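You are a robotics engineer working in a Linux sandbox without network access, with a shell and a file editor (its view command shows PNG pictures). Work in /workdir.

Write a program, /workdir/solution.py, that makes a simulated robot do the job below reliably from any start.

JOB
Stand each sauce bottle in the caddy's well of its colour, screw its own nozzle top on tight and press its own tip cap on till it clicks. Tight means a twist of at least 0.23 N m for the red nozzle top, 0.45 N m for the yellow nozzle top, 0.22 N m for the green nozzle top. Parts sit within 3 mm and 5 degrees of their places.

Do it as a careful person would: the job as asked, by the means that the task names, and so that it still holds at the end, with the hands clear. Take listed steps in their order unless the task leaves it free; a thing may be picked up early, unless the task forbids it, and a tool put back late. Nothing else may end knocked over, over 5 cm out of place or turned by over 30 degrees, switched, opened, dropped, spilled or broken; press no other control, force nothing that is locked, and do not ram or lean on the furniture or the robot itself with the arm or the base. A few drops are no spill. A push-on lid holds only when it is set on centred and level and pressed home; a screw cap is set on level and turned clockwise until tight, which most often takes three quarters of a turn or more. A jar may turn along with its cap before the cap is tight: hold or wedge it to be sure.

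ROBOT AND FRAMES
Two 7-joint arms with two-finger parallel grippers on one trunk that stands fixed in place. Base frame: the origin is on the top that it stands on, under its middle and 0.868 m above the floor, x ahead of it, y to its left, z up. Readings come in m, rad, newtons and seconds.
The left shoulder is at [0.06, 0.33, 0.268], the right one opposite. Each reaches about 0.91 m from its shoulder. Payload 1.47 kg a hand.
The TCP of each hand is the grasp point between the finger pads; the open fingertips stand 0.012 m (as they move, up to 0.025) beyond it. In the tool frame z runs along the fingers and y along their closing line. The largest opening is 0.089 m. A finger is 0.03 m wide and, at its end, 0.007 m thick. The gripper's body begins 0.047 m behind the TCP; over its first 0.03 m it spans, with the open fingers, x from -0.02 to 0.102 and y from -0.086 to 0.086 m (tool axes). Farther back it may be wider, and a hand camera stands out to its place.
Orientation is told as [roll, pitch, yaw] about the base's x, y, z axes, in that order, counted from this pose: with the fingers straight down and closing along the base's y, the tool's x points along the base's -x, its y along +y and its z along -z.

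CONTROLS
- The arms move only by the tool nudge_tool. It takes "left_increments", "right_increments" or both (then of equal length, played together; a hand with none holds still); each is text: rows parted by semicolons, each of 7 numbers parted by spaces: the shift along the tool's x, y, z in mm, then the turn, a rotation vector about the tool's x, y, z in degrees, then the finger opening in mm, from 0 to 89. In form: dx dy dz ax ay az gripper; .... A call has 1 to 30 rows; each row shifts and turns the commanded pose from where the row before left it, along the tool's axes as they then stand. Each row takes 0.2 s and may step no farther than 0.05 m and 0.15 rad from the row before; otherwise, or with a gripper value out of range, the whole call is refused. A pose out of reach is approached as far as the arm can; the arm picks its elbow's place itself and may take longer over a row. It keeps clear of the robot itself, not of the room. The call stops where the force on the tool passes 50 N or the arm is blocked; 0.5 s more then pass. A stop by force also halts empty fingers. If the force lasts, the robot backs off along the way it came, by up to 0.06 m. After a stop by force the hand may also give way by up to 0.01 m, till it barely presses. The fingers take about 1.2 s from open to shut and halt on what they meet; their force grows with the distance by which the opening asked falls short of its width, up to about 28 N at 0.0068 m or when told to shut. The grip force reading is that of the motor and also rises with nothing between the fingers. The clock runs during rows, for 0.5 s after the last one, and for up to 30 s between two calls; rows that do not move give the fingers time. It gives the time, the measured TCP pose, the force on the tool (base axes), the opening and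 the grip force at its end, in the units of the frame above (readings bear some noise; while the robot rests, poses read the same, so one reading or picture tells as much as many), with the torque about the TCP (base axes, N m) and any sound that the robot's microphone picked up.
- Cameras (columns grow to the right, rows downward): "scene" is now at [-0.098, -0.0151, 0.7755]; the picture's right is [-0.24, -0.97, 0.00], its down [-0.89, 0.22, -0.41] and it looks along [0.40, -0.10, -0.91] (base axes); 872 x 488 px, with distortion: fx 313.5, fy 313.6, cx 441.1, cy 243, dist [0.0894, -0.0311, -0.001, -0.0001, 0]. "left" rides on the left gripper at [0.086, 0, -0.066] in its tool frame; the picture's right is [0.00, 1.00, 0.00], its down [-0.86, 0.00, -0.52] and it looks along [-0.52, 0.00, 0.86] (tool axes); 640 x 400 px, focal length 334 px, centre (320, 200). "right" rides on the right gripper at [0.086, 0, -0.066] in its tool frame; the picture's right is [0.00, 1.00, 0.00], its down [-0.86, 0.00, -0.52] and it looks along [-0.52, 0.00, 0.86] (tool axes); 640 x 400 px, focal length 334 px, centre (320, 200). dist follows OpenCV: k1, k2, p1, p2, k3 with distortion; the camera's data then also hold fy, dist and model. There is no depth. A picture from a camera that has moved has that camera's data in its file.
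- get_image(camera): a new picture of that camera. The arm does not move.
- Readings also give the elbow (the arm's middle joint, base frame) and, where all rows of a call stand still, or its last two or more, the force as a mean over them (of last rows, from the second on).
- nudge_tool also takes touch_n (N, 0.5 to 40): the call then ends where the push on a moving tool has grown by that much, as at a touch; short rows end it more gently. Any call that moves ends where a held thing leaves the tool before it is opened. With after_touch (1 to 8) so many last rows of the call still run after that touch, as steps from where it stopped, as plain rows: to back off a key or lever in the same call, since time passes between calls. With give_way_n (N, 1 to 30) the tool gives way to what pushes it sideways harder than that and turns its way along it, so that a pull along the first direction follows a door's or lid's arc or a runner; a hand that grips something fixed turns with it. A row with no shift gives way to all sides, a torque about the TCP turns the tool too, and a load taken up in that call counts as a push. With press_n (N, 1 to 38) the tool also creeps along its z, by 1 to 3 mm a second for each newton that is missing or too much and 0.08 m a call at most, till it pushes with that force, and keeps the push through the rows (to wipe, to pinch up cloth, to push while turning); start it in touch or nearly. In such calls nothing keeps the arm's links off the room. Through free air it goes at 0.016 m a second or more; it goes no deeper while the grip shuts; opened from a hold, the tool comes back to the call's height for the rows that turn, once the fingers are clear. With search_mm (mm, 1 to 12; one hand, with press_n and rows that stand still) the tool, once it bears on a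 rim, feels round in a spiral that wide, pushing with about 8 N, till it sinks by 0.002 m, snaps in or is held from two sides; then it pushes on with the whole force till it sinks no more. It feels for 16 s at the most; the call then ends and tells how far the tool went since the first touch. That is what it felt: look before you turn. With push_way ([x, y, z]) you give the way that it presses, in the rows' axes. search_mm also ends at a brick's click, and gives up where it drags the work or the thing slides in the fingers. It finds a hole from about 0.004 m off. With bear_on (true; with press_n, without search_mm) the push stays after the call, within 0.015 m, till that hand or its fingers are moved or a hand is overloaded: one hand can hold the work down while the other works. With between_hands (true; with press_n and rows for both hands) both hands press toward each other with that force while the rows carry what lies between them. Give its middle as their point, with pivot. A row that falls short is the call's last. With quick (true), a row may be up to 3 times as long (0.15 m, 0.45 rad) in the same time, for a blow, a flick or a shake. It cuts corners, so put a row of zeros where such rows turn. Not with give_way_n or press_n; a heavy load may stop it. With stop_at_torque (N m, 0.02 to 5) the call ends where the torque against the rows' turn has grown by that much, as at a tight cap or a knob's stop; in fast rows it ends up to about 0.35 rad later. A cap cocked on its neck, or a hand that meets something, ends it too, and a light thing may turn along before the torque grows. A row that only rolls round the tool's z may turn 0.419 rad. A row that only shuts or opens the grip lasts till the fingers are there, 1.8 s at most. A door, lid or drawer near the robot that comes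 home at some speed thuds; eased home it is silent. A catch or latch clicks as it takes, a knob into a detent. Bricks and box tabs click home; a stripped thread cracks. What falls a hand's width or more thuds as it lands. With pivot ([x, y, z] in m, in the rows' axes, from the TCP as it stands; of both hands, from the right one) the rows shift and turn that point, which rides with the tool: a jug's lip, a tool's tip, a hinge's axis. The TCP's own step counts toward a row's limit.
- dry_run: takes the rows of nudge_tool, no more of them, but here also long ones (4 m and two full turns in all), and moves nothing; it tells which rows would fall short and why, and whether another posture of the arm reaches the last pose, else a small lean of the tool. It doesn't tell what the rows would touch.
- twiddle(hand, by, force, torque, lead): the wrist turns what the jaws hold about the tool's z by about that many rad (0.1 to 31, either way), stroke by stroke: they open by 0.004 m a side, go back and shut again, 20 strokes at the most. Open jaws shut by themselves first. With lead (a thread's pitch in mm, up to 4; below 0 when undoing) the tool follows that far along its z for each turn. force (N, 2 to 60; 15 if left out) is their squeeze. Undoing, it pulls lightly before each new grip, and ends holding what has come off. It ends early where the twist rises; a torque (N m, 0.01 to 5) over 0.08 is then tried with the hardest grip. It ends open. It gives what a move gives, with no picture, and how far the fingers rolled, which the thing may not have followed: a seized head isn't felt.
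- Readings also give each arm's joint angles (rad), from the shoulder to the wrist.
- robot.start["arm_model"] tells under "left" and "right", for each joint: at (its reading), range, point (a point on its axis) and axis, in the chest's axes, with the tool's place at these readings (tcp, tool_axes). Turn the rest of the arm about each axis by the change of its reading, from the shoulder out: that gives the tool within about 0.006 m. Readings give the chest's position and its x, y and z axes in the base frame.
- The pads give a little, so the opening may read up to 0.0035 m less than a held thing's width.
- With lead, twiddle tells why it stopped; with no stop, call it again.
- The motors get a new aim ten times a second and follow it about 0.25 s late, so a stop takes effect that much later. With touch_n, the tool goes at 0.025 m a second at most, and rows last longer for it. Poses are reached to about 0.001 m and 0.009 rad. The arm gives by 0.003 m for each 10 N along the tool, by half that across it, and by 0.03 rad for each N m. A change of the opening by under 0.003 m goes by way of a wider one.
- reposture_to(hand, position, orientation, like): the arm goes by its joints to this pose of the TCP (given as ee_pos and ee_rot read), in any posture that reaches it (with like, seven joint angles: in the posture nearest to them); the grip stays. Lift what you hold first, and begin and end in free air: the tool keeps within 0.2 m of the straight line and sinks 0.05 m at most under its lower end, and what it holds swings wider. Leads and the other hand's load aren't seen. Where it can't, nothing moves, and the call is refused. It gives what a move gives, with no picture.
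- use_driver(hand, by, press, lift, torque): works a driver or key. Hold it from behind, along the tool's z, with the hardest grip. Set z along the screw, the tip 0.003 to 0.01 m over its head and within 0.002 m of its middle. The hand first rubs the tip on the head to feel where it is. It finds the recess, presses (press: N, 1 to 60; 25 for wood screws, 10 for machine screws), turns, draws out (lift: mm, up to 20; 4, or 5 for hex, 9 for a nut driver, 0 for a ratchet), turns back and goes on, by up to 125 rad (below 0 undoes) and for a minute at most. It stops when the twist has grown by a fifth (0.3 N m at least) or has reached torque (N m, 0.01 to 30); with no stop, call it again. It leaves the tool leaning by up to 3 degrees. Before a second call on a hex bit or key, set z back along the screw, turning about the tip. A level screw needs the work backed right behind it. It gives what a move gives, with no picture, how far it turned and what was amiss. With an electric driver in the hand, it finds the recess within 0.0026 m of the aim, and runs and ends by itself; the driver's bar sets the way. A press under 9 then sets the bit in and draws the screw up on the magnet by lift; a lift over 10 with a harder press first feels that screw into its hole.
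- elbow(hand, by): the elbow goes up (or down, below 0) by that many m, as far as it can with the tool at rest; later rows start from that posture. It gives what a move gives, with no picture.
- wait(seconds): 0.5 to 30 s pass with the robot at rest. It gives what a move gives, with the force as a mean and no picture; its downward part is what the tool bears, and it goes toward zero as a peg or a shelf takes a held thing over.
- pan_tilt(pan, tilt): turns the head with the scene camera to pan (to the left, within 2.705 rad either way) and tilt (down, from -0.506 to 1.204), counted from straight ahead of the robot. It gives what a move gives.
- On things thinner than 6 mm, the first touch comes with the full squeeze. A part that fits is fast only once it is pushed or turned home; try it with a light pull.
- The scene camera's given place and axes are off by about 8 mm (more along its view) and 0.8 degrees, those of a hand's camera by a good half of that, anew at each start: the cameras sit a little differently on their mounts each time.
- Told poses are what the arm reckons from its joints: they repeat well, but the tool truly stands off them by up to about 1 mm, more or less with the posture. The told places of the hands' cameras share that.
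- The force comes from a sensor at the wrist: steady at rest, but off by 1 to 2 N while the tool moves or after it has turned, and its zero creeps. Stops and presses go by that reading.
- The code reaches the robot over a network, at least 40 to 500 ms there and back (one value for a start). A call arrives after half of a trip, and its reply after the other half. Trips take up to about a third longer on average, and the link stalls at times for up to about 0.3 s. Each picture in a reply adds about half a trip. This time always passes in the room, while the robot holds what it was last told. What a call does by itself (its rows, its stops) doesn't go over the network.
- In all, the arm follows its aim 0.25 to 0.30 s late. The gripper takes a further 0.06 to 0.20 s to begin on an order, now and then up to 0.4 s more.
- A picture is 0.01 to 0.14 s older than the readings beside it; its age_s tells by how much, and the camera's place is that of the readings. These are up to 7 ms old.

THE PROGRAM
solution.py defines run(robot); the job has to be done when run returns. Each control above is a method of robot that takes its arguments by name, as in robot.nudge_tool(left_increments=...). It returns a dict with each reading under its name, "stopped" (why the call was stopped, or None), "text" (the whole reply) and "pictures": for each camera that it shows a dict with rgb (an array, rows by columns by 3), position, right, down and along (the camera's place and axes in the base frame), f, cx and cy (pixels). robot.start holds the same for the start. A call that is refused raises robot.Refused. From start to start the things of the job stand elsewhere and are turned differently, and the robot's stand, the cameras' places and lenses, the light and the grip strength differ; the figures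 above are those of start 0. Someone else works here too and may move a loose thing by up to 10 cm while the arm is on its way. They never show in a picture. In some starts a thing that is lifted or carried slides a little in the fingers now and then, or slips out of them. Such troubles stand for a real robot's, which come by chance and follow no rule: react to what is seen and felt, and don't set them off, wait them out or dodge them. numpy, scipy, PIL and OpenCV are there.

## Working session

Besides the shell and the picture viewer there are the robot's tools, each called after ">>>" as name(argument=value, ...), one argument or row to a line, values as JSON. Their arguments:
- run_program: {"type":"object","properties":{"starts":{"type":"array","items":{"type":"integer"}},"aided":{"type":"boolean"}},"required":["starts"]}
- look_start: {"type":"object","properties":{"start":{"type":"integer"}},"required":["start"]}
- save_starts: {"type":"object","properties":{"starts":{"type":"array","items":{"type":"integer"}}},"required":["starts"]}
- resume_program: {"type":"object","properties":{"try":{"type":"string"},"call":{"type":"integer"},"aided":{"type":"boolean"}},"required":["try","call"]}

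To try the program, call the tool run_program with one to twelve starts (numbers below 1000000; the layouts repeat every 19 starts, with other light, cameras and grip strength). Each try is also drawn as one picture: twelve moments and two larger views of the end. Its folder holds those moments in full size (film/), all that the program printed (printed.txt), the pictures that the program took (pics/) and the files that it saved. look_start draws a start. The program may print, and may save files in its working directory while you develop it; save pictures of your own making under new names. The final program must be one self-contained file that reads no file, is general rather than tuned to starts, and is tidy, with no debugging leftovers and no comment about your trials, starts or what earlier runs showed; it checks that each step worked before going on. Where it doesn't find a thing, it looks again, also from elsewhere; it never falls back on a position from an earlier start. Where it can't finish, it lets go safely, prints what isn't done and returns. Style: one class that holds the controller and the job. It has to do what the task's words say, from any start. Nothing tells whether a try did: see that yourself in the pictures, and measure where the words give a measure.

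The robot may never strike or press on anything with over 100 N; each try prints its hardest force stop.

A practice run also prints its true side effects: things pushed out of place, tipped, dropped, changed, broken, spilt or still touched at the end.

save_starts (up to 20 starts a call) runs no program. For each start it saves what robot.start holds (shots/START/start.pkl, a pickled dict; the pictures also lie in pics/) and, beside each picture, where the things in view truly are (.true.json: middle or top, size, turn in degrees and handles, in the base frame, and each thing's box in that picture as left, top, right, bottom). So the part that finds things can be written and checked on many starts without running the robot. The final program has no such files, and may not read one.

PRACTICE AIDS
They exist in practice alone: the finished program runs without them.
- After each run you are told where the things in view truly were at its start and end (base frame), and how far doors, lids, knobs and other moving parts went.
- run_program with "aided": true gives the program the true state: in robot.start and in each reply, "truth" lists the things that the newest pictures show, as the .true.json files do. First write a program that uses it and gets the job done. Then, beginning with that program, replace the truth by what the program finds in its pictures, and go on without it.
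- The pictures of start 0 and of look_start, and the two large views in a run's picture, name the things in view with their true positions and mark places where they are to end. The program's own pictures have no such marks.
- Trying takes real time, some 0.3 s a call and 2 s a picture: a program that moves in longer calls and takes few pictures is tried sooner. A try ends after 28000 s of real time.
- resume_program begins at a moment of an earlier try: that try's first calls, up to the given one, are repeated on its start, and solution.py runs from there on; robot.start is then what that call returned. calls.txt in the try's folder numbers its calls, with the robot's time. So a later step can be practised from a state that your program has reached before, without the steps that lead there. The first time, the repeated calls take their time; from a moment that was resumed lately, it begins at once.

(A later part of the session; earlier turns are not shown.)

```bash
cd /workdir && sed -n 420,960p src/job.py
```

```text
    def row(step, opening):
        values = np.r_[np.multiply(step[:3], 1000), np.degrees(step[3:]), 1000 * opening]
        return " ".join(f"{value:.3f}" for value in values)

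    def nudge(self, hand, steps, **options):
        """Plays steps. Each is a shift (m) and a turn (rad) in the tool frame, or just a new opening."""
        rows = []
        for step in steps:
            if np.isscalar(step):
                self.opening[hand], step = step, np.zeros(6)
            rows.append(self.row(step, self.opening[hand]))
        for first in range(0, len(rows), 30):
            stopped = self.command("nudge_tool", **{hand + "_increments": "; ".join(rows[first:first + 30])}, **options)
            if stopped:
                return stopped
        return None

    def grip(self, hand, opening):
        if opening != self.opening[hand]:
            self.nudge(hand, [opening])

    def glide(self, hand, goal, step=0.03, touch=None):
        """Goes straight to a pose. With `touch` (N) it ends at a touch, and tells whether it did."""
        here = self.tool(hand)
        shift = (goal[:3, 3] - here[:3, 3]) @ here[:3, :3]
        turn = Rotation.from_matrix(here[:3, :3].T @ goal[:3, :3]).as_rotvec()
        count = int(max(length(shift) / step, length(turn) / 0.13)) + 1
        steps = [np.r_[shift @ spin(turn * i / count), turn] / count for i in range(count)]
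        if touch:
            return bool(self.nudge(hand, steps, touch_n=touch))
        stopped = self.nudge(hand, steps + [np.zeros(6)])
        if stopped:
            raise RuntimeError(stopped)
        return False

    def shift(self, hand, by, **options):
        return self.glide(hand, shifted(self.tool(hand), by), **options)

    def settle(self, hand, goal):
        """Goes to a pose and corrects until the foot of the load, or else the TCP, is exactly in place."""
        point = self.load[hand].foot[None] if self.load[hand] else np.zeros((1, 3))

        def error():
            return (moved(goal, point) - moved(self.tool(hand), point))[0]

        if length(error()) > 0.002 or np.abs(goal - self.tool(hand)).max() > 0.015:
            self.glide(hand, goal)
        for _ in range(3):
            if length(error() * (1, 1, 0.5)) > 0.0008:
                self.shift(hand, 0.7 * error())
        if length(error()) > 0.0025:
            raise RuntimeError("the arm fell short of its aim")

    def rise(self, hand, level=TRANSIT_HEIGHT + 0.02):
        """Lifts the hand straight up until it and its load are above the level."""
        gripper = self.hand_balls(self.width(hand), self.load[hand])
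        for _ in range(3):
            goal = self.hovering(self.tool(hand), gripper, level)
            if goal[2, 3] - self.tool(hand)[2, 3] < 0.008:
                return
            self.glide(hand, goal)
        if self.hovering(self.tool(hand), gripper, TRANSIT_HEIGHT)[2, 3] > self.tool(hand)[2, 3]:
            self.reposture(hand, self.trail[hand][-1])

    def reposture(self, hand, goal, splits=3):
        """Goes straight to a posture by the joints; a step that is refused is done in halves."""
        tool = self.tool_at(hand, goal)[0]
        angles = Rotation.from_matrix(tool[:3, :3] @ DOWNWARD).as_euler("xyz")
        try:
            stopped = self.command("reposture_to", hand=hand, position=tool[:3, 3].tolist(),
                                   orientation=angles.tolist(), like=goal.tolist())
        except self.robot.Refused:
            if not splits:
                raise
            for q in ((self.joints(hand) + goal) / 2, goal):
                self.reposture(hand, q, splits - 1)
        else:
            if stopped:
                raise RuntimeError(stopped)

    def travel(self, hand, goal):
        """Takes the arm to a posture, above everything on the table."""
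        self.rise(hand)
        route = self.route(hand, goal)
        if route is None:
            raise RuntimeError(f"no free way for the {hand} arm")
        for stop in route:
            start = self.joints(hand)
            count = int((np.abs(stop - start) / (1.2, 0.8, 1.2, 1, 1.2, 1.2, 2.5)).max()) + 1
            for q in np.linspace(start, stop, count + 1)[1:]:
                self.reposture(hand, q)
            self.trail[hand].append(stop)

    def in_reach(self, hand, way):
        """Asks the robot whether it can follow a way down from where it hovers, and back."""
        here = self.tool(hand)
        down, turn = np.r_[(way.goal[:3, 3] - here[:3, 3]) @ here[:3, :3], 0, 0, 0], way.swing * np.eye(6)[5]
        rows = "; ".join(self.row(step, way.opening) for step in (down, turn, -turn, -down))
        return "fall short" not in self.robot.dry_run(**{hand + "_increments": rows})["text"]

    def hover(self, hand, ways):
        """Goes to the upper end of the best of the ways down that can be followed, and returns that way."""
        load, failure, tried = self.load[hand], "there is no room for the hand", []
        for way in ways:
            if len(tried) < 5 and all(np.abs(way.q - q).max() > 0.5 for q in tried):
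                tried.append(way.q)
                try:
                    if np.abs(way.q - self.joints(hand)).max() > 0.02:
                        self.travel(hand, way.q)
                    if self.in_reach(hand, way):
                        return way
                except self.failures as trouble:
                    if self.load[hand] is not load:
                        raise
                    failure = str(trouble)
        raise RuntimeError(failure)

    def park(self, hand):
        """Takes an empty hand up and out to its own side."""
        arm = self.arms[hand]
        azimuth = 1.1 * arm.side
        goal = pose(arm.shoulder + (0.4 * np.cos(azimuth), 0.4 * np.sin(azimuth), 0.08), facing(azimuth + np.pi))
        if length(goal[:3, 3] - self.tool(hand)[:3, 3]) > 0.05:
            seed = np.array([[azimuth * arm.axes[0, 2], -0.2, 0, 2.1, 0, 1.2, 0]])
            self.travel(hand, self.solve(hand, goal[None], seed, 30)[0][0])

    # ---------------------------------------------------------------- pictures

    def snap(self, camera):
        self.command("wait", seconds=0.5)
        return self.digest(camera, self.robot.get_image(camera=camera)["pictures"][camera])

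    def digest(self, camera, picture):
        """Turns a picture into a view: its camera, its colour masks and their edges."""
        lens = np.array([[picture["f"], 0, picture["cx"] - 0.5],
                         [0, picture.get("fy", picture["f"]), picture["cy"] - 0.5], [0, 0, 1]])
        image = picture["rgb"].astype(np.float32) / 255
        if "dist" in picture:
            image = cv2.undistort(image, lens, np.array(picture["dist"], float))
        image = cv2.GaussianBlur(image, (0, 0), 0.7)
        for tolerance in (0.3, 0.12):  # white balance on what is nearly grey
            pixels = image[::4, ::4].reshape(-1, 3)
            value = pixels.max(1)
            grey = pixels[(np.ptp(pixels, axis=1) < tolerance * value) & (value > 0.25) & (value < 0.95)]
            if len(grey) > 200:
                image = image / np.median(grey / grey.mean(1, keepdims=True), 0)
        hue, saturation, value = cv2.split(cv2.cvtColor(image, cv2.COLOR_RGB2HSV))
        hue = np.where(hue > 270, hue - 360, hue)
        axes = Rotation.from_matrix(np.c_[picture["right"], picture["down"], picture["along"]]).as_matrix()
        view = Record(camera=camera, lens=lens, told=pose(picture["position"], axes), size=hue.shape,
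                      masks={}, edges={}, edge_distance={}, brightness=value, grain=self.grain(image),
                      wood=((hue > 22) & (hue < 39) & (saturation > 0.25) & (saturation < 0.6)).astype(np.uint8))
        for colour, (low, high, least, weights) in COLOURS.items():
            mask = ((hue > low) & (hue < high) & (saturation > least) & (saturation * value > 0.05)).astype(np.uint8)
            edges = self.edges(mask, image @ np.float32(weights))
            blank = np.ones(view.size, np.uint8)
            blank[tuple(np.rint(edges[:, ::-1]).astype(int).T)] = 0
            view.masks[colour], view.edges[colour] = mask, edges
            view.edge_distance[colour] = cv2.distanceTransform(blank, cv2.DIST_L2, 3)
        return view

    @staticmethod
    def grain(image):
        """Two maps that tell for each pixel how clear an edge lies there and, as twice its angle, which way."""
        down, right = np.gradient(cv2.GaussianBlur(np.sqrt(image), (0, 0), 0.6), axis=(0, 1))
        parts = np.array([right ** 2 - down ** 2, 2 * right * down]).sum(3)
        strength = np.sqrt(np.hypot(*parts))
        peak = cv2.dilate(strength, np.ones((5, 5))) + 1e-6
        return parts / peak / (peak + FAINT_EDGE)

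    @staticmethod
    def edges(mask, strength):
        """The mask's outline to a fraction of a pixel: where the colour's strength is halfway down."""
        contours = [c[:, 0] for c in cv2.findContours(mask, cv2.RETR_LIST, cv2.CHAIN_APPROX_NONE)[0] if len(c) > 10]
        points = np.vstack(contours + [np.zeros((0, 2), int)])
        points = points[((points > 3) & (points < np.subtract(mask.shape[::-1], 4))).all(1)]
        slopes = np.dstack(np.gradient(cv2.GaussianBlur(mask.astype(np.float32), (0, 0), 1.5))[::-1])
        outward = -slopes[points[:, 1], points[:, 0]]
        outward /= length(outward)[:, None] + 1e-9
        samples = points[:, None] + np.arange(-2.75, 3.5, 0.5)[:, None] * outward[:, None]
        profiles = map_coordinates(strength, [samples[..., 1], samples[..., 0]], order=1)
        inside, outside = profiles[:, :3].max(1), profiles[:, -3:].min(1)
        shares = (profiles - outside[:, None]) / np.maximum(inside - outside, 1e-3)[:, None]
        offsets = shares.clip(0, 1).sum(1) / 2 - 3
        return (points + offsets[:, None] * outward)[(inside - outside > 0.04) & (np.abs(offsets) < 2.5)]

    def eye(self, view):
        return view.told @ self.mounts.get(view.camera, np.eye(4))

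    def project(self, view, points):
        """Pixels of points, and whether each lies in the picture."""
        eye = self.eye(view)
        local = (points - eye[:3, 3]) @ eye[:3, :3] @ view.lens.T
        pixels = local[..., :2] / np.maximum(local[..., 2:], 0.01)
        inside = ((pixels > 4) & (pixels < np.subtract(view.size[::-1], 5))).all(-1)
        return pixels, inside & (local[..., 2] > 0.01)

    def rays(self, view, pixels, eye=None):
        eye = self.eye(view) if eye is None else eye
        rays = np.c_[pixels, np.ones(len(pixels))] @ np.linalg.inv(view.lens).T @ eye[:3, :3].T
        return eye[:3, 3], rays / length(rays)[:, None]

    def on_level(self, view, pixels, height, eye=None):
        """Where pixels lie on a level plane."""
        origin, rays = self.rays(view, pixels, eye)
        return origin + rays * ((height - origin[2]) / np.minimum(rays[:, 2:], -1e-3))

    def overhead(self, view, mask, height):
        """A mask as a map of a level plane, as far as the view of it is steep."""
        cells = np.dstack(np.indices(MAP_SIZE)) * MAP_CELL + MAP_CORNER
        pixels, inside = self.project(view, np.dstack([cells, np.full(MAP_SIZE, height)]))
        steep = length(cells - view.told[:2, 3]) < 1.3 * (view.told[2, 3] - height)
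        return cv2.remap(mask.astype(np.float32), pixels.astype(np.float32), None, cv2.INTER_LINEAR) * (inside & steep)

    def uncertainty(self, view, point):
        """How far off a place that is taken from this view may be."""
        distance = length(point - view.told[:3, 3])
        if view.camera in self.mounts:
            return 0.006 * distance ** 2 / max(view.told[2, 3] - point[2], 0.05)
        return 0.008 + 0.016 * distance if view.camera == "scene" else 0.005 + 0.012 * distance

    # ---------------------------------------------------------------- finding the parts

    @staticmethod
    def model_shape(kind):
        """A part's sizes, and a table of signed distances from it by radius and height."""
        outline = np.array(OUTLINES[kind]) / 1000
        radius, height = outline.max(0)
        polygon = np.float32(np.vstack([outline, outline[::-1] * (-1, 1)]) * 1000)
        table = [[-cv2.pointPolygonTest(polygon, (1000 * r, 1000 * h), True) / 1000
                  for h in np.arange(-SHAPE_MARGIN, height + SHAPE_MARGIN, SHAPE_CELL)]
                 for r in np.arange(0, radius + SHAPE_MARGIN, SHAPE_CELL)]
        return Record(outline=outline, rims=outline[list(RIMS[kind])], radius=radius, height=height, table=np.array(table))

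    def circles(self, part):
        """Points round the part at each corner of its outline."""
        across = np.linalg.svd(part.axis[None])[2][1:]
        outline = self.shapes[part.kind].outline
        ring = np.c_[np.cos(YAWS), np.sin(YAWS)] @ across
        return part.foot + outline[:, 1, None, None] * part.axis + outline[:, 0, None, None] * ring

    def silhouette(self, view, parts):
        mask = np.zeros(view.size, np.uint8)
        for part in parts:
            pixels = self.project(view, self.circles(part))[0].clip(-3000, 3000)
            for pair in zip(pixels, pixels[1:]):
                cv2.fillConvexPoly(mask, cv2.convexHull(np.int32(16 * np.vstack(pair))), 1, shift=4)
        return mask

    def in_view(self, view, part):
        return self.project(view, self.circles(part))[1].mean()

    def agreement(self, view, parts):
        """From 0 to 1, how well the picture bears out these parts of one colour, as far as it takes them in."""
        mask, colour = self.silhouette(view, parts), parts[0].colour
        outline = (mask - cv2.erode(mask, np.ones((3, 3))))[5:-5, 5:-5] > 0
        if outline.sum() < 12:
            return 0.0
        along_edges = (view.edge_distance[colour][5:-5, 5:-5][outline] < 2.2).mean()
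        filled = (cv2.dilate(view.masks[colour], np.ones((3, 3)))[mask > 0]).mean()
        return min(along_edges, filled / 0.9)

    def misses(self, part, origin, rays):
        """The angle by which each ray passes the part; negative where it cuts through it."""
        shape = self.shapes[part.kind]
        depths = rays @ (part.foot + part.axis * shape.height / 2 - origin)
        span = shape.height / 2 + shape.radius
        for _ in range(3):
            tried = depths[:, None] + np.linspace(-span, span, 21)
            offsets = origin - part.foot + tried[..., None] * rays[:, None]
            along = offsets @ part.axis
            across = np.sqrt(np.maximum((offsets ** 2).sum(2) - along ** 2, 0))
            gaps = map_coordinates(shape.table, np.array([across, along + SHAPE_MARGIN]) / SHAPE_CELL,
                                   order=1, mode="nearest")
            depths = tried[np.arange(len(rays)), gaps.argmin(1)]
            span /= 10
        return gaps.min(1) / np.maximum(depths, 0.02)

    def fit(self, parts, views, motions):
        """Copies of parts of one colour, moved so that their joint outline lies on the edges in the views.
        Each motion is a shift and a turn about the foot, of the size to expect, for all parts or for each."""
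< truncated lines 282-297 >
...apart[tuple(np.rint(pixels[:, ::-1]).astype(int).T)] < 1.5 * gate]
            if len(pixels) >= 10:
                chosen.append((view, pixels[::1 + len(pixels) // 250]))
                widest = max(widest, gate)
        if not chosen:
            return displaced(np.zeros(len(motions)))
        return displaced(adjust(lambda x: np.hstack([offsets(displaced(x), *pair) for pair in chosen]),
                                np.ones(len(motions)), np.r_[np.geomspace(widest, 1, 7), 1, 1]))

    def guesses(self, view, part, blob):
        """The likeliest ways for the part to rest on the table and make this blob. Once lost, it may have fallen."""
        shape, pixels = self.shapes[part.kind], np.argwhere(blob)[:, ::-1]
        centre, guesses = pixels.mean(0, keepdims=True), []
        tilts = [] if part.lost_at is None else FALLEN_TILTS[part.kind]
        for axis in [UP] + [facing(yaw, tilt) @ -UP for tilt in tilts for yaw in YAWS[::2]]:
            middle = 0.4 * shape.height * axis
            height = middle[2] - (shape.outline @ (-length(axis[:2]), axis[2])).min()
            guess = Record(kind=part.kind, colour=part.colour, axis=axis, foot=self.on_level(view, centre, height)[0] - middle)
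            if min(length(guess.foot - arm.shoulder) for arm in self.arms.values()) > 0.9:
                break
            for _ in range(2):
                drawn = np.argwhere(self.silhouette(view, [guess]))[:, ::-1]
                if not 0.45 < len(pixels) / (len(drawn) + 1) < 1.6:
                    break
                guess.foot = guess.foot + np.subtract(*self.on_level(view, np.vstack([centre, drawn.mean(0)]), height))
            else:
                if self.caddy_distance(guess.foot + middle) > 0:
                    guesses.append(guess)
        return sorted(guesses, key=lambda guess: -self.overlap(view, guess, blob))[:4]

    def overlap(self, view, part, blob):
        drawn = self.silhouette(view, [part]) > 0
        return (drawn & blob).sum() / (drawn | blob).sum()

    def mistaken(self, view, guess):
        """Whether a guess lies on a larger part of its colour, of which only a bit may be in sight."""
        larger = [part for part in self.parts.values() if part.colour == guess.colour and part.foot is not None
                  and self.shapes[part.kind].radius > self.shapes[guess.kind].radius]
        drawn = self.silhouette(view, [guess]) > 0
        return (cv2.dilate(self.silhouette(view, larger), np.ones((5, 5)))[drawn] > 0).sum() > 0.8 * drawn.sum()

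    def refine(self, view, guess):
        """Fits a part that rests on the table to a view, and scores the result."""
        turn = 0.15 * UP * (abs(guess.axis[2]) < 0.9)
        middle = guess.axis * self.shapes[guess.kind].height / 2
        guess = self.fit([guess], [view], np.vstack([0.005 * np.eye(6)[:2], np.r_[np.cross(middle, turn), turn]]))[0]
        guess.score = self.agreement(view, [guess]) * min(1, self.in_view(view, guess) / 0.7)
        guess.score *= not self.mistaken(view, guess)
        return guess

    def hollow(self, view, cap):
        """Whether the upper end of a standing cap shows its hole."""
        upper = cap.foot * (1, 1, 0) + self.shapes["cap"].height * UP
        pixels = self.project(view, upper + np.multiply.outer((0.002, 0.0068), facing(YAWS)[:, :, 0]))[0]
        inner, outer = map_coordinates(view.brightness, [pixels[..., 1], pixels[..., 0]], order=1).mean(1)
        return inner < 0.75 * outer

    def sight(self, view, part):
        """Looks for a loose part in a view and takes its place from there where that is the better one.
        Tells whether it was seen."""
        seen = []
        if part.foot is not None and self.in_view(view, part) > 0.3:
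            seen = [guess for guess in [self.refine(view, part)] if guess.score > 0.5]
        if not seen or seen[0].score < 0.75 or (part.lost_at is not None and not part.sure):
            _, labels, sizes, _ = cv2.connectedComponentsWithStats(view.masks[part.colour])
            for label in 1 + np.flatnonzero(sizes[1:, cv2.CC_STAT_AREA] > 20):
                for guess in self.guesses(view, part, labels == label):
                    guess = self.refine(view, guess)
                    guess.score = min(guess.score, self.overlap(view, guess, labels == label) + 0.15)
                    if guess.score > 0.8 and (part.foot is None or length(guess.foot - part.foot) < 0.2
                                              or (not part.sure and guess.score > part.score)):
                        seen.append(guess)
        if not seen:
            return False
        found = max(seen, key=lambda guess: guess.score + (0.3 * self.agreement(part.view, [guess]) if part.view else 0))
        error = self.uncertainty(view, found.foot) / found.score ** 2
        if part.kind == "cap" and part.lost_at is not None:  # its outline does not tell one end from the other
            way_up = part.axis
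            if abs(found.axis[2]) > 0.9 and length(found.foot - view.told[:3, 3]) < 0.4:
                way_up = -UP if self.hollow(view, found) else UP
            if found.axis @ way_up < -0.3:
                found.foot, found.axis = found.foot + self.shapes["cap"].height * found.axis, -found.axis
        part.sure = (part.foot is not None and length(found.foot - part.foot) < 2 * (error + part.error)
                     and found.axis @ part.axis > 0.97)
        if not part.sure or error < 1.3 * part.error:
            part.foot, part.axis, part.error, part.score, part.view = found.foot, found.axis, error, found.score, view
        return True

    @staticmethod
    def lose(part, place):
        part.stage, part.foot, part.lost_at, part.sure, part.view = "loose", None, place, False, None

    def notice(self, view):
        """Takes from a view what it shows of the wells, the board and the loose parts; returns those parts."""
        if self.main not in self.mounts:
            self.wells.update(self.rings(view))
        elif view.camera == self.main:
            wood = np.uint8(self.overhead(view, view.wood, 0.006) > 0.5)
            self.board |= cv2.morphologyEx(wood, cv2.MORPH_OPEN, np.ones((12, 12))) > 0
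            if self.board.any():
                self.board_distance = distance_transform_edt(~self.board) * MAP_CELL
        too_small = "cap" if view.camera == "scene" else None
        return [part for part in self.parts.values()
                if part.stage == "loose" and part.kind != too_small and self.sight(view, part)]

    def creases(self, part, eye):
        """Points on the rims and flanks of a part that are seen from a place, and the way each edge runs."""
        shape = self.shapes[part.kind]
        rise = (eye - part.foot) @ part.axis
        front = eye - part.foot - rise * part.axis
        distance = length(front)
        frame = np.array([front / distance, np.cross(part.axis, front / distance), part.axis])
        edges = []  # rows of radius, angle and height, and their changes along the edge
        for radius, height in shape.rims:
            edges += [(radius, angle, height, 0, 1, 0) for angle in np.arange(-np.pi, np.pi, 0.001 / radius)]
        for low, high in zip(shape.outline, shape.outline[1:]):
            widening, climb = high - low
            for radius, height in np.linspace(low, high, int(length(high - low) / 0.001) + 2)[1:-1]:
                cosine = (radius + widening / (climb + 1e-9) * (rise - height)) / distance
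                if abs(cosine) < 1:
                    edges += [(radius, side * np.arccos(cosine), height, widening, 0, climb) for side in (-1, 1)]
        radius, angle, height, outward, around, upward = np.transpose(edges)
        cos, sin = np.cos(angle), np.sin(angle)
        points = np.c_[radius * cos, radius * sin, height]
        ways = np.c_[outward * cos - around * sin, outward * sin + around * cos, upward]
        sights = points + np.linspace(0.01, 0.4, 20)[:, None, None] * ((distance, 0, rise) - points)
        gaps = map_coordinates(shape.table, np.array([length(sights[..., :2]), sights[..., 2] + SHAPE_MARGIN]) / SHAPE_CELL,
                               order=1, mode="nearest")
        seen = gaps.min(0) > -0.0003
        return part.foot + points[seen] @ frame, (ways / length(ways)[:, None])[seen] @ frame

    def contrast(self, view, points, ways):
        """From 0 to 1, how clearly the picture shows an edge through each point that runs the given way."""
        pixels, inside = self.project(view, points)
        along = self.project(view, points + 0.0005 * ways)[0] - pixels
        angles = 2 * bearing(along)
        cos, sin = (map_coordinates(part, [pixels[..., 1], pixels[..., 0]], order=1) for part in view.grain)
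        return -(cos * np.cos(angles) + sin * np.sin(angles)) * inside

    def gauge(self, hand, view):
        """Measures how the load lies between the fingers now: it may have slid or turned there."""
        load, tool = self.load[hand], self.tool(hand)
        pad = np.array([0, 0, 0.01])
        spread = np.array([0.005, 0.001, 0.006, 0.12])  # shifts along the tool's axes, turn about the closing line
        lie = Record(kind=load.part.kind, foot=load.foot, axis=load.axis)
        points, ways = self.creases(lie, (self.eye(view)[:3, 3] - tool[:3, 3]) @ tool[:3, :3])

        def motions(slides):
            turns = spin(slides[:, 3:] * spread[3] * (0, 1, 0))
            return pose(slides[:, :3] * spread[:3] + pad - turns @ pad, turns)

        def costs(slides, count):
            poses, few = tool @ motions(slides.T), slice(None, None, 1 + len(points) // count)
            contrasts = self.contrast(view, moved(poses, points[few]), ways[few] @ poses[:, :3, :3].transpose(0, 2, 1))
            doubt = 0.05 * np.sqrt(length(slides[[0, 2]].T)) + 0.06 * np.sqrt(np.abs(slides[3]))
            return doubt - contrasts.mean(1)

        trials = self.random.normal(size=(9000, 4)).clip(-3, 3)
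        trials[:500] *= (0.1, 1, 0.1, 0.1)
        trials[:3000, 3] *= 0.02
        rough = np.hstack([costs(some.T, 70) for some in np.array_split(trials, 18)])
        best = differential_evolution(costs, [(-3.5, 3.5)] * 4, args=(250,), strategy="randtobest1bin", maxiter=70, tol=0,
                                      init=trials[np.argsort(rough)[:100]], recombination=0.95,
                                      polish=False, vectorized=True, updating="deferred", seed=0)
        motion = motions(best.x[None])[0]
        load.foot, load.axis = moved(motion, load.foot[None])[0] * (1, 0, 1), motion[:3, :3] @ load.axis
        return -best.fun

    # ---------------------------------------------------------------- finding the caddy

    def rings(self, view):
        """The centres of the wells' coloured rings that a view shows."""
        radii = np.hypot(*np.mgrid[-21:22, -21:22]) * MAP_CELL
        bands = [np.abs(radii - RING_RADIUS - apart) < MAP_CELL for apart in (0, -0.007, 0.007)]
        kernel = np.float32(sum(sign * band / band.sum() for sign, band in zip((1, -1, -1), bands)))
        found = {}
        for colour, mask in view.masks.items():
            match = cv2.filter2D(self.overhead(view, mask, CADDY_HEIGHT), -1, kernel)
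            if match.max() > 0.5:
                found[colour] = MAP_CORNER + MAP_CELL * np.array(np.unravel_index(match.argmax(), MAP_SIZE))
        return found

    def ring_offsets(self, view, pixels, centre, eye=None):
        """How far pixels lie from the nearer edge of a ring, in pixels."""
        points = self.on_level(view, pixels, CADDY_HEIGHT, eye)
        apart = np.abs(length(points[:, :2] - centre) - RING_RADIUS) - RING_HALF_WIDTH
        return apart * view.lens[0, 0] / length(points - view.told[:3, 3])

    def ring_pixels(self, view, colour, centre):
        pixels = view.edges[colour]
        return pixels[np.abs(length(self.on_level(view, pixels, CADDY_HEIGHT)[:, :2] - centre) - RING_RADIUS) < 0.007]

    def calibrate(self, views):
        """Finds the wells and the main camera's true mount together, from views from several sides."""
        sightings = [(view, colour, centre) for view in views for colour, centre in self.rings(view).items()]
        centres = [[centre for _, seen, centre in sightings if seen == colour] for colour in COLOURS]
        if min(map(len, centres)) < 2 or len(sightings) < 7:
            raise RuntimeError("the wells were not seen from enough sides")
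        wells = np.array([np.mean(some, 0) for some in centres])
        edges = [(view, self.ring_pixels(view, colour, centre), list(COLOURS).index(colour))
                 for view, colour, centre in sightings]

        def offsets(x):
            return np.hstack([self.ring_offsets(view, pixels, (wells + x[6:].reshape(3, 2))[index],
                                                view.told @ pose(x[:3], spin(x[3:6]))) for view, pixels, index in edges])

        x = adjust(offsets, [0.005] * 3 + [0.01] * 3 + [0.005] * 6, np.geomspace(12, 0.7, 25))
        if np.median(np.abs(offsets(x))) > 0.7:
            raise RuntimeError("the views of the wells disagree")
        self.mounts[self.main] = pose(x[:3], spin(x[3:6]))
        self.wells = dict(zip(COLOURS, wells + x[6:].reshape(3, 2)))

    def track_caddy(self, views):
        """Follows the caddy, with all that stands in it, if it has moved."""
        def carried(points, x):
            return (points - middle) @ spin(x[2] * UP)[:2, :2].T + middle + x[:2]

        def carry(x):
            self.wells = {colour: carried(centre, x) for colour, centre in self.wells.items()}
            for part in self.parts.values():
                if part.stage in ("set", "home"):
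                    part.foot = np.r_[carried(part.foot[:2], x), part.foot[2]]

        pairs = np.array([(self.wells[colour], centre) for colour, centre in max(map(self.rings, views), key=len).items()])
        if len(pairs) >= 2:
            middle, spans = pairs[:, 0].mean(0), pairs[-1] - pairs[0]
            if np.ptp(length(spans)) < 0.005 and length(pairs[:, 1] - pairs[:, 0]).max() > 0.004:
                carry(np.r_[pairs[:, 1].mean(0) - middle, wrapped(bearing(spans[1]) - bearing(spans[0]))])
        middle = np.mean(list(self.wells.values()), 0)
        edges = [(view, self.ring_pixels(view, colour, centre), centre)
                 for view in views for colour, centre in self.wells.items()]

        def offsets(x):
            return np.hstack([self.ring_offsets(view, pixels, carried(centre, x)) for view, pixels, centre in edges])

        x = adjust(offsets, (0.002, 0.002, 0.01), np.geomspace(4, 0.7, 8))
        if (np.abs(offsets(x)) < 1).sum() < 120:
            raise RuntimeError("the caddy is not where it was")
        carry(x)

    def stack(self, colour):
        """The parts that stand in a well, from the bottom up."""
        return [part for part in self.parts.values() if part.colour == colour and part.stage in ("set", "home")]

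    def measure(self, colour, views):
```

```bash
cd /workdir && sed -n 698,720p src/job.py; echo ......; sed -n 960,1230p src/job.py
```

```text
    def fit(self, parts, views, motions):
        """Copies of parts of one colour, moved so that their joint outline lies on the edges in the views.
        Each motion is a shift and a turn about the foot, of the size to expect, for all parts or for each."""
        motions = np.broadcast_to(np.reshape(motions, (len(motions), -1, 6)), (len(motions), len(parts), 6))

        def displaced(x):
            return [Record(kind=part.kind, colour=part.colour, foot=part.foot + step[:3], axis=spin(step[3:]) @ part.axis)
                    for part, step in zip(parts, np.tensordot(x, motions, 1))]

        def offsets(some, view, pixels):
            origin, rays = self.rays(view, pixels)
            return view.lens[0, 0] * np.min([self.misses(part, origin, rays) for part in some], 0) + EDGE_LOSS

        chosen, widest = [], 3.0
        for view in views:
            gate = 3 + view.lens[0, 0] * length(motions[..., :3]).max() / length(parts[-1].foot - view.told[:3, 3])
            mask, pixels = self.silhouette(view, parts), view.edges[parts[0].colour]
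            apart = cv2.distanceTransform(mask, cv2.DIST_L2, 3) + cv2.distanceTransform(1 - mask, cv2.DIST_L2, 3)
            pixels = pixels[apart[tuple(np.rint(pixels[:, ::-1]).astype(int).T)] < 1.5 * gate]
            if len(pixels) >= 10:
                chosen.append((view, pixels[::1 + len(pixels) // 250]))
                widest = max(widest, gate)
        if not chosen:
......
    def measure(self, colour, views):
        """Measures a well and what stands in it. The uppermost part may sit higher or lower than thought."""
        self.track_caddy(views)
        stack = self.stack(colour)
        if stack:
            motions = np.zeros((4, len(stack), 6))
            motions[:3, :, :3] = np.diag([0.003, 0.003, 0.001])[:, None]
            motions[3, -1, 2] = 0.004 * (len(stack) > 1)
            fitted = self.fit(stack, views, motions)
            if max(self.agreement(view, fitted) for view in views) < 0.35:
                raise RuntimeError(f"the {self.name(stack[-1])} is not seen in its place")
            for part, seen in zip(stack, fitted):
                part.foot = seen.foot - UP * (fitted[0].foot[2] - SEAT["bottle"])

    # ---------------------------------------------------------------- looking round

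    def view_from(self, hand, goals):
        """A view from the best of these tool poses."""
        self.park(HANDS[hand == "left"])
        self.hover(hand, self.descents(hand, goals, self.width(hand)))
        return self.snap(hand)

    def look_at(self, point):
        """Looks at a place on the table from above, with the hand turned another way than it is now."""
        for hand in sorted(HANDS, key=lambda hand: length(self.arms[hand].shoulder - point) - 0.3 * (hand == self.main)):
            rotations = facing(heading(self.tool(hand)) + self.random.uniform(1.3, 2 * np.pi - 1.3, 8))
            try:
                self.notice(self.view_from(hand, pose(point * (1, 1, 0) + 0.25 * UP + 0.06 * rotations[:, :, 0], rotations)))
                return
            except self.failures:
                continue

    def search(self, done):
        """Looks over the table from one place after another until `done` says so."""
        if not done():
            self.notice(self.snap("scene"))
        for turn in (np.pi, np.pi / 2, -np.pi / 2):
            for angle, reach in STATIONS:
                for hand in (self.main, self.helper):
                    if done():
                        return True
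                    arm = self.arms[hand]
                    azimuth = angle * arm.side
                    position = arm.shoulder + (reach * np.cos(azimuth), reach * np.sin(azimuth), 0.03)
                    try:
                        self.notice(self.view_from(hand, pose(position, facing(azimuth + turn + 0.3 * FAN))))
                    except self.failures:
                        continue
        return done()

    def find(self, part):
        """Looks for a loose part until two views agree on it: first where it was, then all over the table."""
        for attempt in range(8):
            if part.sure:
                return
            if part.foot is None and (part.lost_at is None or attempt >= 3):
                if not self.search(lambda: part.foot is not None):
                    break
            self.look_at(part.lost_at if part.foot is None else part.foot)
            if attempt % 3 == 2 and part.foot is not None and not part.sure:
                self.lose(part, part.foot)
        if not part.sure:
            raise LookupError(f"the {self.name(part)} was not found")

    def survey(self):
        """Finds the caddy, calibrates the main hand's camera on its rings, and finds the parts."""
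        for camera, picture in self.robot.start["pictures"].items():
            self.notice(self.digest(camera, picture))
        if not self.search(lambda: len(self.wells) == len(COLOURS)):
            raise RuntimeError("the caddy was not found")
        middle = np.mean(list(self.wells.values()), 0)
        self.main, self.helper = sorted(HANDS, key=lambda hand: length(self.arms[hand].shoulder[:2] - middle))
        outward = bearing(middle - self.arms[self.main].shoulder[:2])
        views = []
        for turn, height in ((-2.1, 0.3), (-0.7, 0.23), (0.7, 0.23), (2.1, 0.3)):
            yaw = outward + np.pi + turn
            position = np.r_[middle + 0.04 * facing(yaw)[:2, 0], height]
            views.append(self.view_from(self.main, pose(position, facing(yaw + 0.2 * FAN))))
            self.notice(views[-1])
        self.calibrate(views)
        for view in views:
            self.notice(view)
        self.search(lambda: all(part.foot is not None for part in self.parts.values()))
        for part in self.parts.values():
            if part.foot is not None and part.error > 0.01:
                self.look_at(part.foot)

    # ---------------------------------------------------------------- picking and placing

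    @staticmethod
    def name(part):
        return f"{part.colour} {NAMES[part.kind]}"

    def room_for(self, part):
        """The opening with which the fingers go round a part."""
        return 2 * self.shapes[part.kind].radius + 0.02

    def grasps(self, part, leans):
        """Tool poses that pinch a part across its axis, with the fingertips clear of the table."""
        yaws = YAWS if abs(part.axis[2]) > 0.9 else bearing(part.axis) + np.array([0, np.pi])
        rotations = facing(*(grid.ravel() for grid in np.meshgrid(yaws, leans)))
        tip = fingertip(2 * self.shapes[part.kind].radius)
        pinch = (PINCH if part.axis[2] > 0.9 else FALLEN_PINCH)[part.kind]
        positions = part.foot + pinch * part.axis - rotations[:, :, 2] * (tip - 0.014)
        for arm in self.arms.values():  # close by an arm's base, a small part is taken with the pads' inner edge
            outward = (part.foot - arm.shoulder) * (1, 1, 0)
            if part.kind != "bottle" and length(outward) < 0.15:
                across = np.cross(rotations[:, :, 1], UP)
                positions += 0.007 * np.sign(across @ outward)[:, None] * across
        lowest = positions[:, 2] + rotations[:, 2, 2] * tip - 0.015 * np.abs(rotations[:, 2, 0])
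        return pose(positions + np.maximum(0.003 - lowest, 0)[:, None] * UP, rotations)

    @staticmethod
    def standable(kind, lean):
        low, high, tilt = STANDING[kind]
        return low - tilt <= lean <= high + tilt

    @staticmethod
    def mountable(kind, lean):
        """Whether a part that is upright at this lean of the hand can be put in its place from that grasp."""
        return STANDING[kind][0] <= lean <= STANDING[kind][1] if kind == "bottle" else abs(lean) < 0.1

    def ways_to(self, hand, part, to_mount):
        """Ways to a grasp of a part, the best first; if it is to be mounted, only grasps that allow that."""
        def lean(goal):
            return pitch(part.axis @ goal[:3, :3])

        goals = [goal for goal in self.grasps(part, LEANS) if not to_mount or self.mountable(part.kind, lean(goal))]
        ways = self.descents(hand, np.array(goals), self.room_for(part), skip=[part]) if goals else []
        return sorted(ways, key=lambda way: way.cost + 1.5 * abs(lean(way.goal))
                      + 5 * (not self.standable(part.kind, lean(way.goal))))

    def placings(self, hand, foot, yaws=YAWS):
        """Tool poses that stand the load upright with its foot at a place."""
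        load = self.load[hand]
        rotations = facing(yaws, pitch(load.axis))
        return pose(foot - rotations @ load.foot, rotations)

    def restings(self, hand, spot, yaws=YAWS):
        """Tool poses that put the load on the table: upright if the grasp allows that, or else on its side."""
        load = self.load[hand]
        kind, lean = load.part.kind, pitch(load.axis)
        if not self.standable(kind, lean):
            lean -= np.sign(lean) * np.pi / 2
        lean = np.clip(lean, *STANDING[kind][:2])
        points = self.circles(Record(kind=kind, foot=load.foot, axis=load.axis)).reshape(-1, 3)
        gripper, upward = self.hand_balls(self.width(hand)), facing(0, lean)[2]
        lowest = min((points @ upward).min(), (gripper[:, :3] @ upward - gripper[:, 3]).min() - 0.001)
        rotations = facing(yaws, lean)
        return pose((spot - rotations @ points.mean(0)) * (1, 1, 0) - lowest * UP, rotations)

    def pick(self, hand, part, way):
        """Takes a loose part, if it is still where the way down leads. Tells whether it did."""
        planned, axis = part.foot, part.axis
        opening = self.room_for(part)
        gripper = self.hand_balls(opening)
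        self.grip(hand, opening)
        above = self.hovering(way.goal, gripper, self.circles(part)[..., 2].max() + 0.012)
        for stop in (None, above) if way.hover[2, 3] - above[2, 3] > 0.04 else (above,):
            if stop is not None:
                self.glide(hand, shifted(stop, part.foot - planned))
            view = self.snap(hand)
            if not any(part is seen for seen in self.notice(view)) and self.in_view(view, part) > 0.6:
                self.lose(part, part.foot)
            if part.foot is None or length(part.foot - planned) > 0.012 or part.axis @ axis < 0.99:
                return False
            goal = shifted(way.goal, part.foot - planned)
            line = np.linspace(self.tool(hand), goal, 6)
            postures = self.solve(hand, line, np.linspace(self.joints(hand), way.low_q, 6), 8)[0]
            if self.clearance(hand, postures, gripper, skip=[part]).min() < -0.002:
                return False
        if length(shifted(above, part.foot - planned)[:2, 3] - self.tool(hand)[:2, 3]) > 0.002:
            self.glide(hand, shifted(above, part.foot - planned))
        blocked = self.glide(hand, goal, step=0.005, touch=4) and self.tool(hand)[2, 3] > goal[2, 3] + 0.004
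        if not blocked:
            self.settle(hand, goal)
            self.grip(hand, 0)
        if blocked or not -0.005 < self.width(hand) - 2 * self.shapes[part.kind].radius < 0.003:
            self.grip(hand, opening)
            self.lose(part, part.foot)
            return False
        tool = self.tool(hand)
        self.load[hand] = Record(part=part, foot=(part.foot - tool[:3, 3]) @ tool[:3, :3] * (1, 0, 1),
                                 axis=part.axis @ tool[:3, :3] * (1, 0, 1))
        part.stage, part.foot = "held", None
        self.rise(hand)
        return True

    def take(self, part, hands, to_mount, limit=np.inf):
        """Picks a loose part up with the first of the hands that has a way to it; returns that hand or None."""
        for _ in range(6):
            self.find(part)
            for hand in hands:
                self.park(HANDS[hand == "left"])
                self.rise(hand)
                try:
                    way = self.hover(hand, [way for way in self.ways_to(hand, part, to_mount) if way.effort < limit])
                    break
                except self.failures:
                    continue
            else:
                return None
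            if self.pick(hand, part, way):
                return hand
        raise RuntimeError(f"the {self.name(part)} could not be picked up")

    def release(self, hand, stage):
        """Lets go of the load where it is and lifts the hand off it."""
        load, tool = self.load[hand], self.tool(hand)
        part, foot, axis = load.part, moved(tool, load.foot[None])[0], tool[:3, :3] @ load.axis
        self.load[hand] = None
        if stage != "loose":
            part.stage, part.foot, part.axis, part.error = stage, foot, UP, 0.001
        elif axis[2] > 0.995 and foot[2] < 0.004:
            part.stage, part.foot, part.axis, part.error, part.view = stage, foot * (1, 1, 0), UP, 0.003, None
        else:
            self.lose(part, foot)
            part.axis = axis
        self.grip(hand, self.room_for(part))
        self.rise(hand, 0.21)

    def open_spots(self):
        """Open places on the table that are easy for the main hand, the best first."""
        shoulder, wells = self.arms[self.main].shoulder, np.array(list(self.wells.values()))
        spots = np.dstack(np.meshgrid(np.arange(shoulder[0], wells[:, 0].max() + 0.03, 0.015),
                                      shoulder[1] + np.arange(-0.4, 0.5, 0.015), 0)).reshape(-1, 3)
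        room = [self.caddy_distance(spots) - 0.04, self.on_map(self.board_distance, spots) + 0.03,
                length(spots) - 0.1, length(spots[:, :2] - shoulder[:2]) - 0.18,
                length(spots[:, :2] - self.arms[self.helper].shoulder[:2]) - 0.18]
        for part in self.parts.values():
            if part.foot is not None:
                margin = {"bottle": 0.07, "top": 0.02, "cap": 0.01}[part.kind]
                room.append(cdist(spots[:, :2], self.circles(part).mean(1)[:, :2]).min(1) - margin)
        merit = np.minimum(np.min(room, 0), 0.08) - 0.03 * length(spots - self.tool(self.main)[:3, 3])
        if any(load and load.part.kind == "bottle" for load in self.load.values()):
            merit -= 0.05 * (self.arms[self.helper].side * (spots[:, 1] - wells[:, 1].mean()) > 0)
        best = []
        for spot in spots[np.argsort(-merit)]:
            if len(best) < 8 and all(length(spot - other) > 0.06 for other in best):
                best.append(spot)
        return best

    def set_down(self, hand):
        """Puts the load on an open spot of the table."""
        part = self.load[hand].part
        self.rise(hand)
        for spot in self.open_spots():
            ways = self.descents(hand, self.restings(hand, spot), self.room_for(part))
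            if not ways:
                continue
            self.hover(hand, ways)
            view = self.snap(hand)
            self.gauge(hand, view)
            self.notice(view)
            if any(other.foot is not None and length(other.foot - spot) < 0.06 for other in self.parts.values()):
                continue
            goal = self.restings(hand, spot, heading(self.tool(hand)))
            self.glide(hand, shifted(goal, 0.02 * UP))
            if self.glide(hand, shifted(goal, -0.012 * UP), step=0.003, touch=3):
                self.release(hand, "loose")
                return
        raise RuntimeError(f"there is no place to set the {self.name(part)} down")

    def unload(self):
        for hand in HANDS:
            if self.load[hand]:
                self.set_down(hand)

    def relay(self, part):
        """Puts a loose part where the main hand can take it from above; if it is hemmed in, a neighbour instead."""
        self.unload()
```

```bash
cd /workdir && sed -n 1230,1510p src/job.py
```

```text
        self.unload()
        self.find(part)
        near = [other for other in self.parts.values()
                if other.stage == "loose" and other.foot is not None and length(other.foot - part.foot) < 0.2]
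        for other in sorted(near, key=lambda other: length(other.foot - part.foot)):
            hand = self.take(other, (self.main, self.helper), False)
            if hand:
                return self.set_down(hand)
        raise RuntimeError(f"neither hand can get at the {self.name(part)}")

    def awkward(self, order):
        """The first top or cap that will not be easy to take from above when its turn comes."""
        feet = [(part, part.foot) for part in self.parts.values()]
        try:
            for part in (self.parts[kind, colour] for colour in order for kind in OUTLINES):
                if part.kind != "bottle" and part.stage == "loose" and part.foot is not None:
                    if not any(way.effort < EASY - 0.3 for way in self.ways_to(self.main, part, True)):
                        return part
                part.foot = np.r_[self.wells[part.colour], SEAT[part.kind]]
            return None
        finally:
            for part, foot in feet:
                part.foot = foot

    # ---------------------------------------------------------------- the steps of the job

    def fetch(self, part):
        """Gets a part into the main hand, in a grasp from which it can be mounted."""
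        load = self.load[self.main]
        if load and load.part is part and self.mountable(part.kind, pitch(load.axis)):
            return
        self.unload()
        for attempt in range(5):
            if self.take(part, [self.main], True, np.inf if attempt or part.kind == "bottle" else EASY):
                return
            self.relay(part)
        raise RuntimeError(f"the {self.name(part)} is hard to get at")

    def two_views(self, hand, place):
        """Two views of the place under the load: one from aside with the hand pointing down, one from where it is."""
        q, here, views = self.joints(hand), self.tool(hand), []
        position = np.r_[place[:2], here[2, 3]]
        if self.load[hand].part.kind == "bottle":  # it hides what lies ahead of the fingers
            rotations = facing(heading(here) + 0.8 * np.tile(FAN, 2))
            goals = pose(position + np.repeat([[-0.11], [0.11]], len(FAN), 0) * rotations[:, :, 1], rotations)
        else:
            goals = pose(position, facing(heading(here) + np.array([-1.6, -1.3, 1.3, 1.6])))
        try:
            views.append(self.view_from(hand, goals))
        except self.failures:
            if not self.load[hand]:
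                raise
        self.travel(hand, q)
        return views + [self.snap(hand)]

    def line_up(self, part, height, swing=0.0):
        """Brings the held part over its place, measures both, and returns the tool pose
        that puts its foot there at the given height."""
        hand, colour = self.main, part.colour

        def seat():
            stack = self.stack(colour)
            return np.r_[stack[-1].foot[:2] if stack else self.wells[colour], height]

        for _ in range(4):
            self.rise(hand)
            level = 0.2 if part.kind == "bottle" else 0.22
            way = self.hover(hand, self.descents(hand, self.placings(hand, seat()), self.room_for(part), level,
                                                 self.stack(colour), swing=swing))
            views = self.two_views(hand, seat())
            self.gauge(hand, views[-1])
            if not self.mountable(part.kind, pitch(self.load[hand].axis)):
                raise RuntimeError(f"the {self.name(part)} has turned in the fingers")
            self.measure(colour, views)
            goal = self.placings(hand, seat(), heading(way.goal))
            if length(goal[:2, 3] - way.goal[:2, 3]) < 0.01 and goal[:3, 2] @ way.goal[:3, 2] > 0.99:
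                return goal
        raise RuntimeError(f"the {self.name(part)} could not be lined up")

    def feel(self, hand):
        """Presses the load lightly on what it has touched. Returns the level direction from its axis
        to that spot, or None if the load has slid past it."""
        def wrench():
            self.command("wait", seconds=0.5)
            return np.array([self.now[hand + "_force"], self.now[hand + "_ft_torque"]])

        unloaded = wrench()
        self.shift(hand, -0.003 * UP)
        force, torque = wrench() - unloaded
        if force[2] < 1.5:
            return None
        torque -= np.cross(self.tool(hand)[:3, :3] @ self.load[hand].foot, force)
        self.shift(hand, 0.004 * UP)
        return np.cross(UP, torque) / max(length(torque[:2]), 1e-6)

    def insert(self, goal, depth):
        """Lowers the load through the last `depth` to a touch. If it lands on a rim instead, it is tried again
        a little to the side: away from the rim of a well, toward that of a neck or spout. Tells whether it went in."""
        hand = self.main
        aside = -0.002 if self.load[hand].part.kind == "bottle" else 0.0013
        self.settle(hand, shifted(goal, (depth + 0.012) * UP))
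        for _ in range(6):
            self.shift(hand, (goal[2, 3] - 0.004 - self.tool(hand)[2, 3]) * UP, step=0.002, touch=3)
            landed = self.tool(hand)[:3, 3] - goal[:3, 3]
            if landed[2] < 0.5 * depth:
                return True
            side = self.feel(hand)
            if side is not None:
                self.settle(hand, shifted(goal, landed + aside * side + 0.005 * UP))
        return False

    def stand_bottle(self, bottle):
        self.fetch(bottle)
        if not self.insert(self.line_up(bottle, SEAT["bottle"]), CADDY_HEIGHT - SEAT["bottle"]):
            raise RuntimeError(f"the {self.name(bottle)} did not go into its well")
        self.release(self.main, "home")
        bottle.foot[2] = SEAT["bottle"]

    def set_top(self, top):
        """Sets a top on its bottle's neck and starts the thread."""
        hand = self.main
        self.fetch(top)
        if not self.insert(self.line_up(top, THREAD_START, swing=1.2), 0.007):
            raise RuntimeError(f"the {self.name(top)} did not go onto the neck")
        self.nudge(hand, [(0, 0, 0, 0, 0, 0.12)] * 10, press_n=7, stop_at_torque=0.15)
        self.shift(hand, 0.003 * UP)
        self.release(hand, "set")

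    def ways_to_turn(self, colour, swing, helper_posture=None):
        """The main hand's ways down to a top that sits on its bottle, with room to turn it."""
        bottle, top = self.stack(colour)
        goals = pose(np.r_[bottle.foot[:2], top.foot[2] + 0.025], facing(YAWS))
        return self.descents(self.main, goals, 0.056, 0.23, [bottle, top], helper_posture, swing + 0.2)

    def hold_bottle(self, colour):
        """Holds a bottle from the side with the helping hand, so that the main hand has room above it.
        Returns how far the main hand can turn there."""
        helper = self.helper
        bottle, top = self.stack(colour)
        self.rise(self.main, 0.38)
        rotations = facing(*(grid.ravel() for grid in np.meshgrid(np.linspace(-np.pi, np.pi, 36, False), (1.48, 1.42))))
        goals = pose(np.r_[bottle.foot[:2], 0.104] - 0.008 * rotations[:, :, 2], rotations)
        holds = []
        for hold in self.descents(helper, goals, 0.074, 0.2, [bottle, top]):
            if len(holds) < 8 and all(np.abs(hold.low_q - other.low_q).max() > 0.25 for other in holds):
                holds.append(hold)
        for swing in (1.5, 1.05):
            for hold in holds:
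                if self.ways_to_turn(colour, swing, hold.low_q):
                    self.grip(helper, 0.074)
                    self.hover(helper, [hold])
                    self.glide(helper, shifted(hold.goal, 0.012 * UP))
                    self.glide(helper, hold.goal, step=0.004, touch=4)
                    self.settle(helper, hold.goal)
                    self.grip(helper, 0)
                    if abs(self.width(helper) - 2 * self.shapes["bottle"].radius + 0.001) > 0.004:
                        raise RuntimeError(f"the {self.name(bottle)} was not gripped")
                    return swing
        raise RuntimeError(f"there is no room to hold the {self.name(bottle)}")

    def twist(self, hand):
        return self.now[hand + "_ft_torque"][2]

    def tighten(self, top):
        """Screws a top down stroke by stroke, and then tight in small steps, while its bottle is held."""
        hand, colour = self.main, top.colour
        wanted = 1.4 * TIGHT[colour] + 0.05
        swing = self.hold_bottle(colour)
        way = self.hover(hand, self.ways_to_turn(colour, swing) or self.ways_to_turn(colour, swing - 0.2))
        swing = way.swing - 0.2
        self.grip(hand, 0.056)
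        self.measure(colour, [self.snap(hand)])
        off_centre = np.r_[self.wells[colour] - self.stack(colour)[0].foot[:2], 0]
        if length(off_centre) > 0.0012:
            self.settle(self.helper, shifted(self.tool(self.helper), off_centre))
            self.measure(colour, [self.snap(hand)])
        start = pose(top.foot + 0.025 * UP, way.goal[:3, :3])
        self.glide(hand, shifted(start, 0.022 * UP))
        self.glide(hand, start, step=0.005, touch=4)
        self.settle(hand, start)
        unloaded, snug = self.twist(hand), False
        self.grip(hand, 0)
        for _ in range(int(22 / swing)):
            if abs(self.width(hand) - 2 * self.shapes["top"].radius + 0.001) > 0.004:
                raise RuntimeError(f"the {self.name(top)} was not gripped")

            def turned():
                return wrapped(bearing(start[:2, 0]) - bearing(self.tool(hand)[:2, 0]))

            if not snug:
                step = np.array([0, 0, THREAD_PITCH / (2 * np.pi), 0, 0, 1]) * 0.15
                snug = bool(self.nudge(hand, [step] * round(swing / 0.15), stop_at_torque=0.15))
            for _ in range(40 * snug):
                if self.twist(hand) - unloaded >= wanted or turned() > swing + 0.15:
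                    break
                self.nudge(hand, [(0, 0, 0, 0, 0, 0.035)])
            if self.twist(hand) - unloaded >= wanted:
                print(f"The {self.name(top)} took a twist of {self.twist(hand) - unloaded:.2f} N m.")
                return
            self.nudge(hand, [0.056] + [(0, 0, 0, 0, 0, -turned() / 5)] * 5 + [0])
        raise RuntimeError(f"the {self.name(top)} does not get tight")

    def screw_top(self, top):
        if top.stage != "set":
            self.set_top(top)
        try:
            self.tighten(top)
            top.stage, top.foot[2] = "home", SEAT["top"]
        finally:
            self.grip(self.main, 0.056)
            self.rise(self.main, 0.38)
            self.grip(self.helper, 0.074)
            self.rise(self.helper, 0.2)
            self.park(self.helper)

    def press_cap(self, cap):
        hand = self.main
        self.fetch(cap)
        goal = self.line_up(cap, SEAT["cap"])
        self.clicked = False
        if not self.insert(goal, 0.016):
            raise RuntimeError(f"the {self.name(cap)} did not go onto the spout")
        touched, unloaded, pushed = self.tool(hand)[:3, 3], self.now[hand + "_force"][2], 0
        while not self.clicked and pushed < 0.016 and self.now[hand + "_force"][2] - unloaded < 21:
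            self.shift(hand, (touched - self.tool(hand)[:3, 3]) * (0.6, 0.6, 0) - 0.0015 * UP)
            pushed += 0.0015
        self.shift(hand, 0.8 * pushed * UP)
        if not self.clicked:
            raise RuntimeError(f"the {self.name(cap)} did not click")
        self.release(hand, "home")
        cap.foot[2] = SEAT["cap"]

    def clear_hands(self):
        """Puts down what is carried, opens the hands and takes them out of the way."""
        self.unload()
        for hand in (self.main, self.helper):
            if self.opening[hand] == 0:
                self.grip(hand, min(self.width(hand) + 0.02, FULL_OPENING))
            self.park(hand)

    def persist(self, step, *arguments, tries=6):
        """Tries a step until it works, every other time with cleared hands; tells whether it did."""
        for attempt in range(tries):
            try:
                if attempt and attempt % 2 == 0:
                    self.clear_hands()
                step(*arguments)
                return True
            except (LookupError, *self.failures) as trouble:
                print(f"Trouble: {trouble}.")
                if isinstance(trouble, LookupError):
                    break
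        return False

    def mount(self, part):
        if part.stage != "home":
            {"bottle": self.stand_bottle, "top": self.screw_top, "cap": self.press_cap}[part.kind](part)

    def assemble(self, colour):
        for kind in OUTLINES:
            if not self.persist(self.mount, self.parts[kind, colour]):
                self.persist(self.clear_hands, tries=2)
                return

    def run(self):
        if self.persist(self.survey, tries=3):
            helper = self.arms[self.helper].shoulder[:2]
            order = sorted(COLOURS, key=lambda colour: -length(self.wells[colour] - helper))
            for _ in range(6):
                part = self.awkward(order)
                if part is None or not self.persist(self.relay, part, tries=2):
                    break
            for colour in 2 * order:
                self.assemble(colour)
        self.persist(self.clear_hands, tries=2)
        undone = [self.name(part) for part in self.parts.values() if part.stage != "home"]
        print("Not done: " + ", ".join(undone) + "." if undone else "All done.")


def run(robot):
    SauceBottleJob(robot).run()
```

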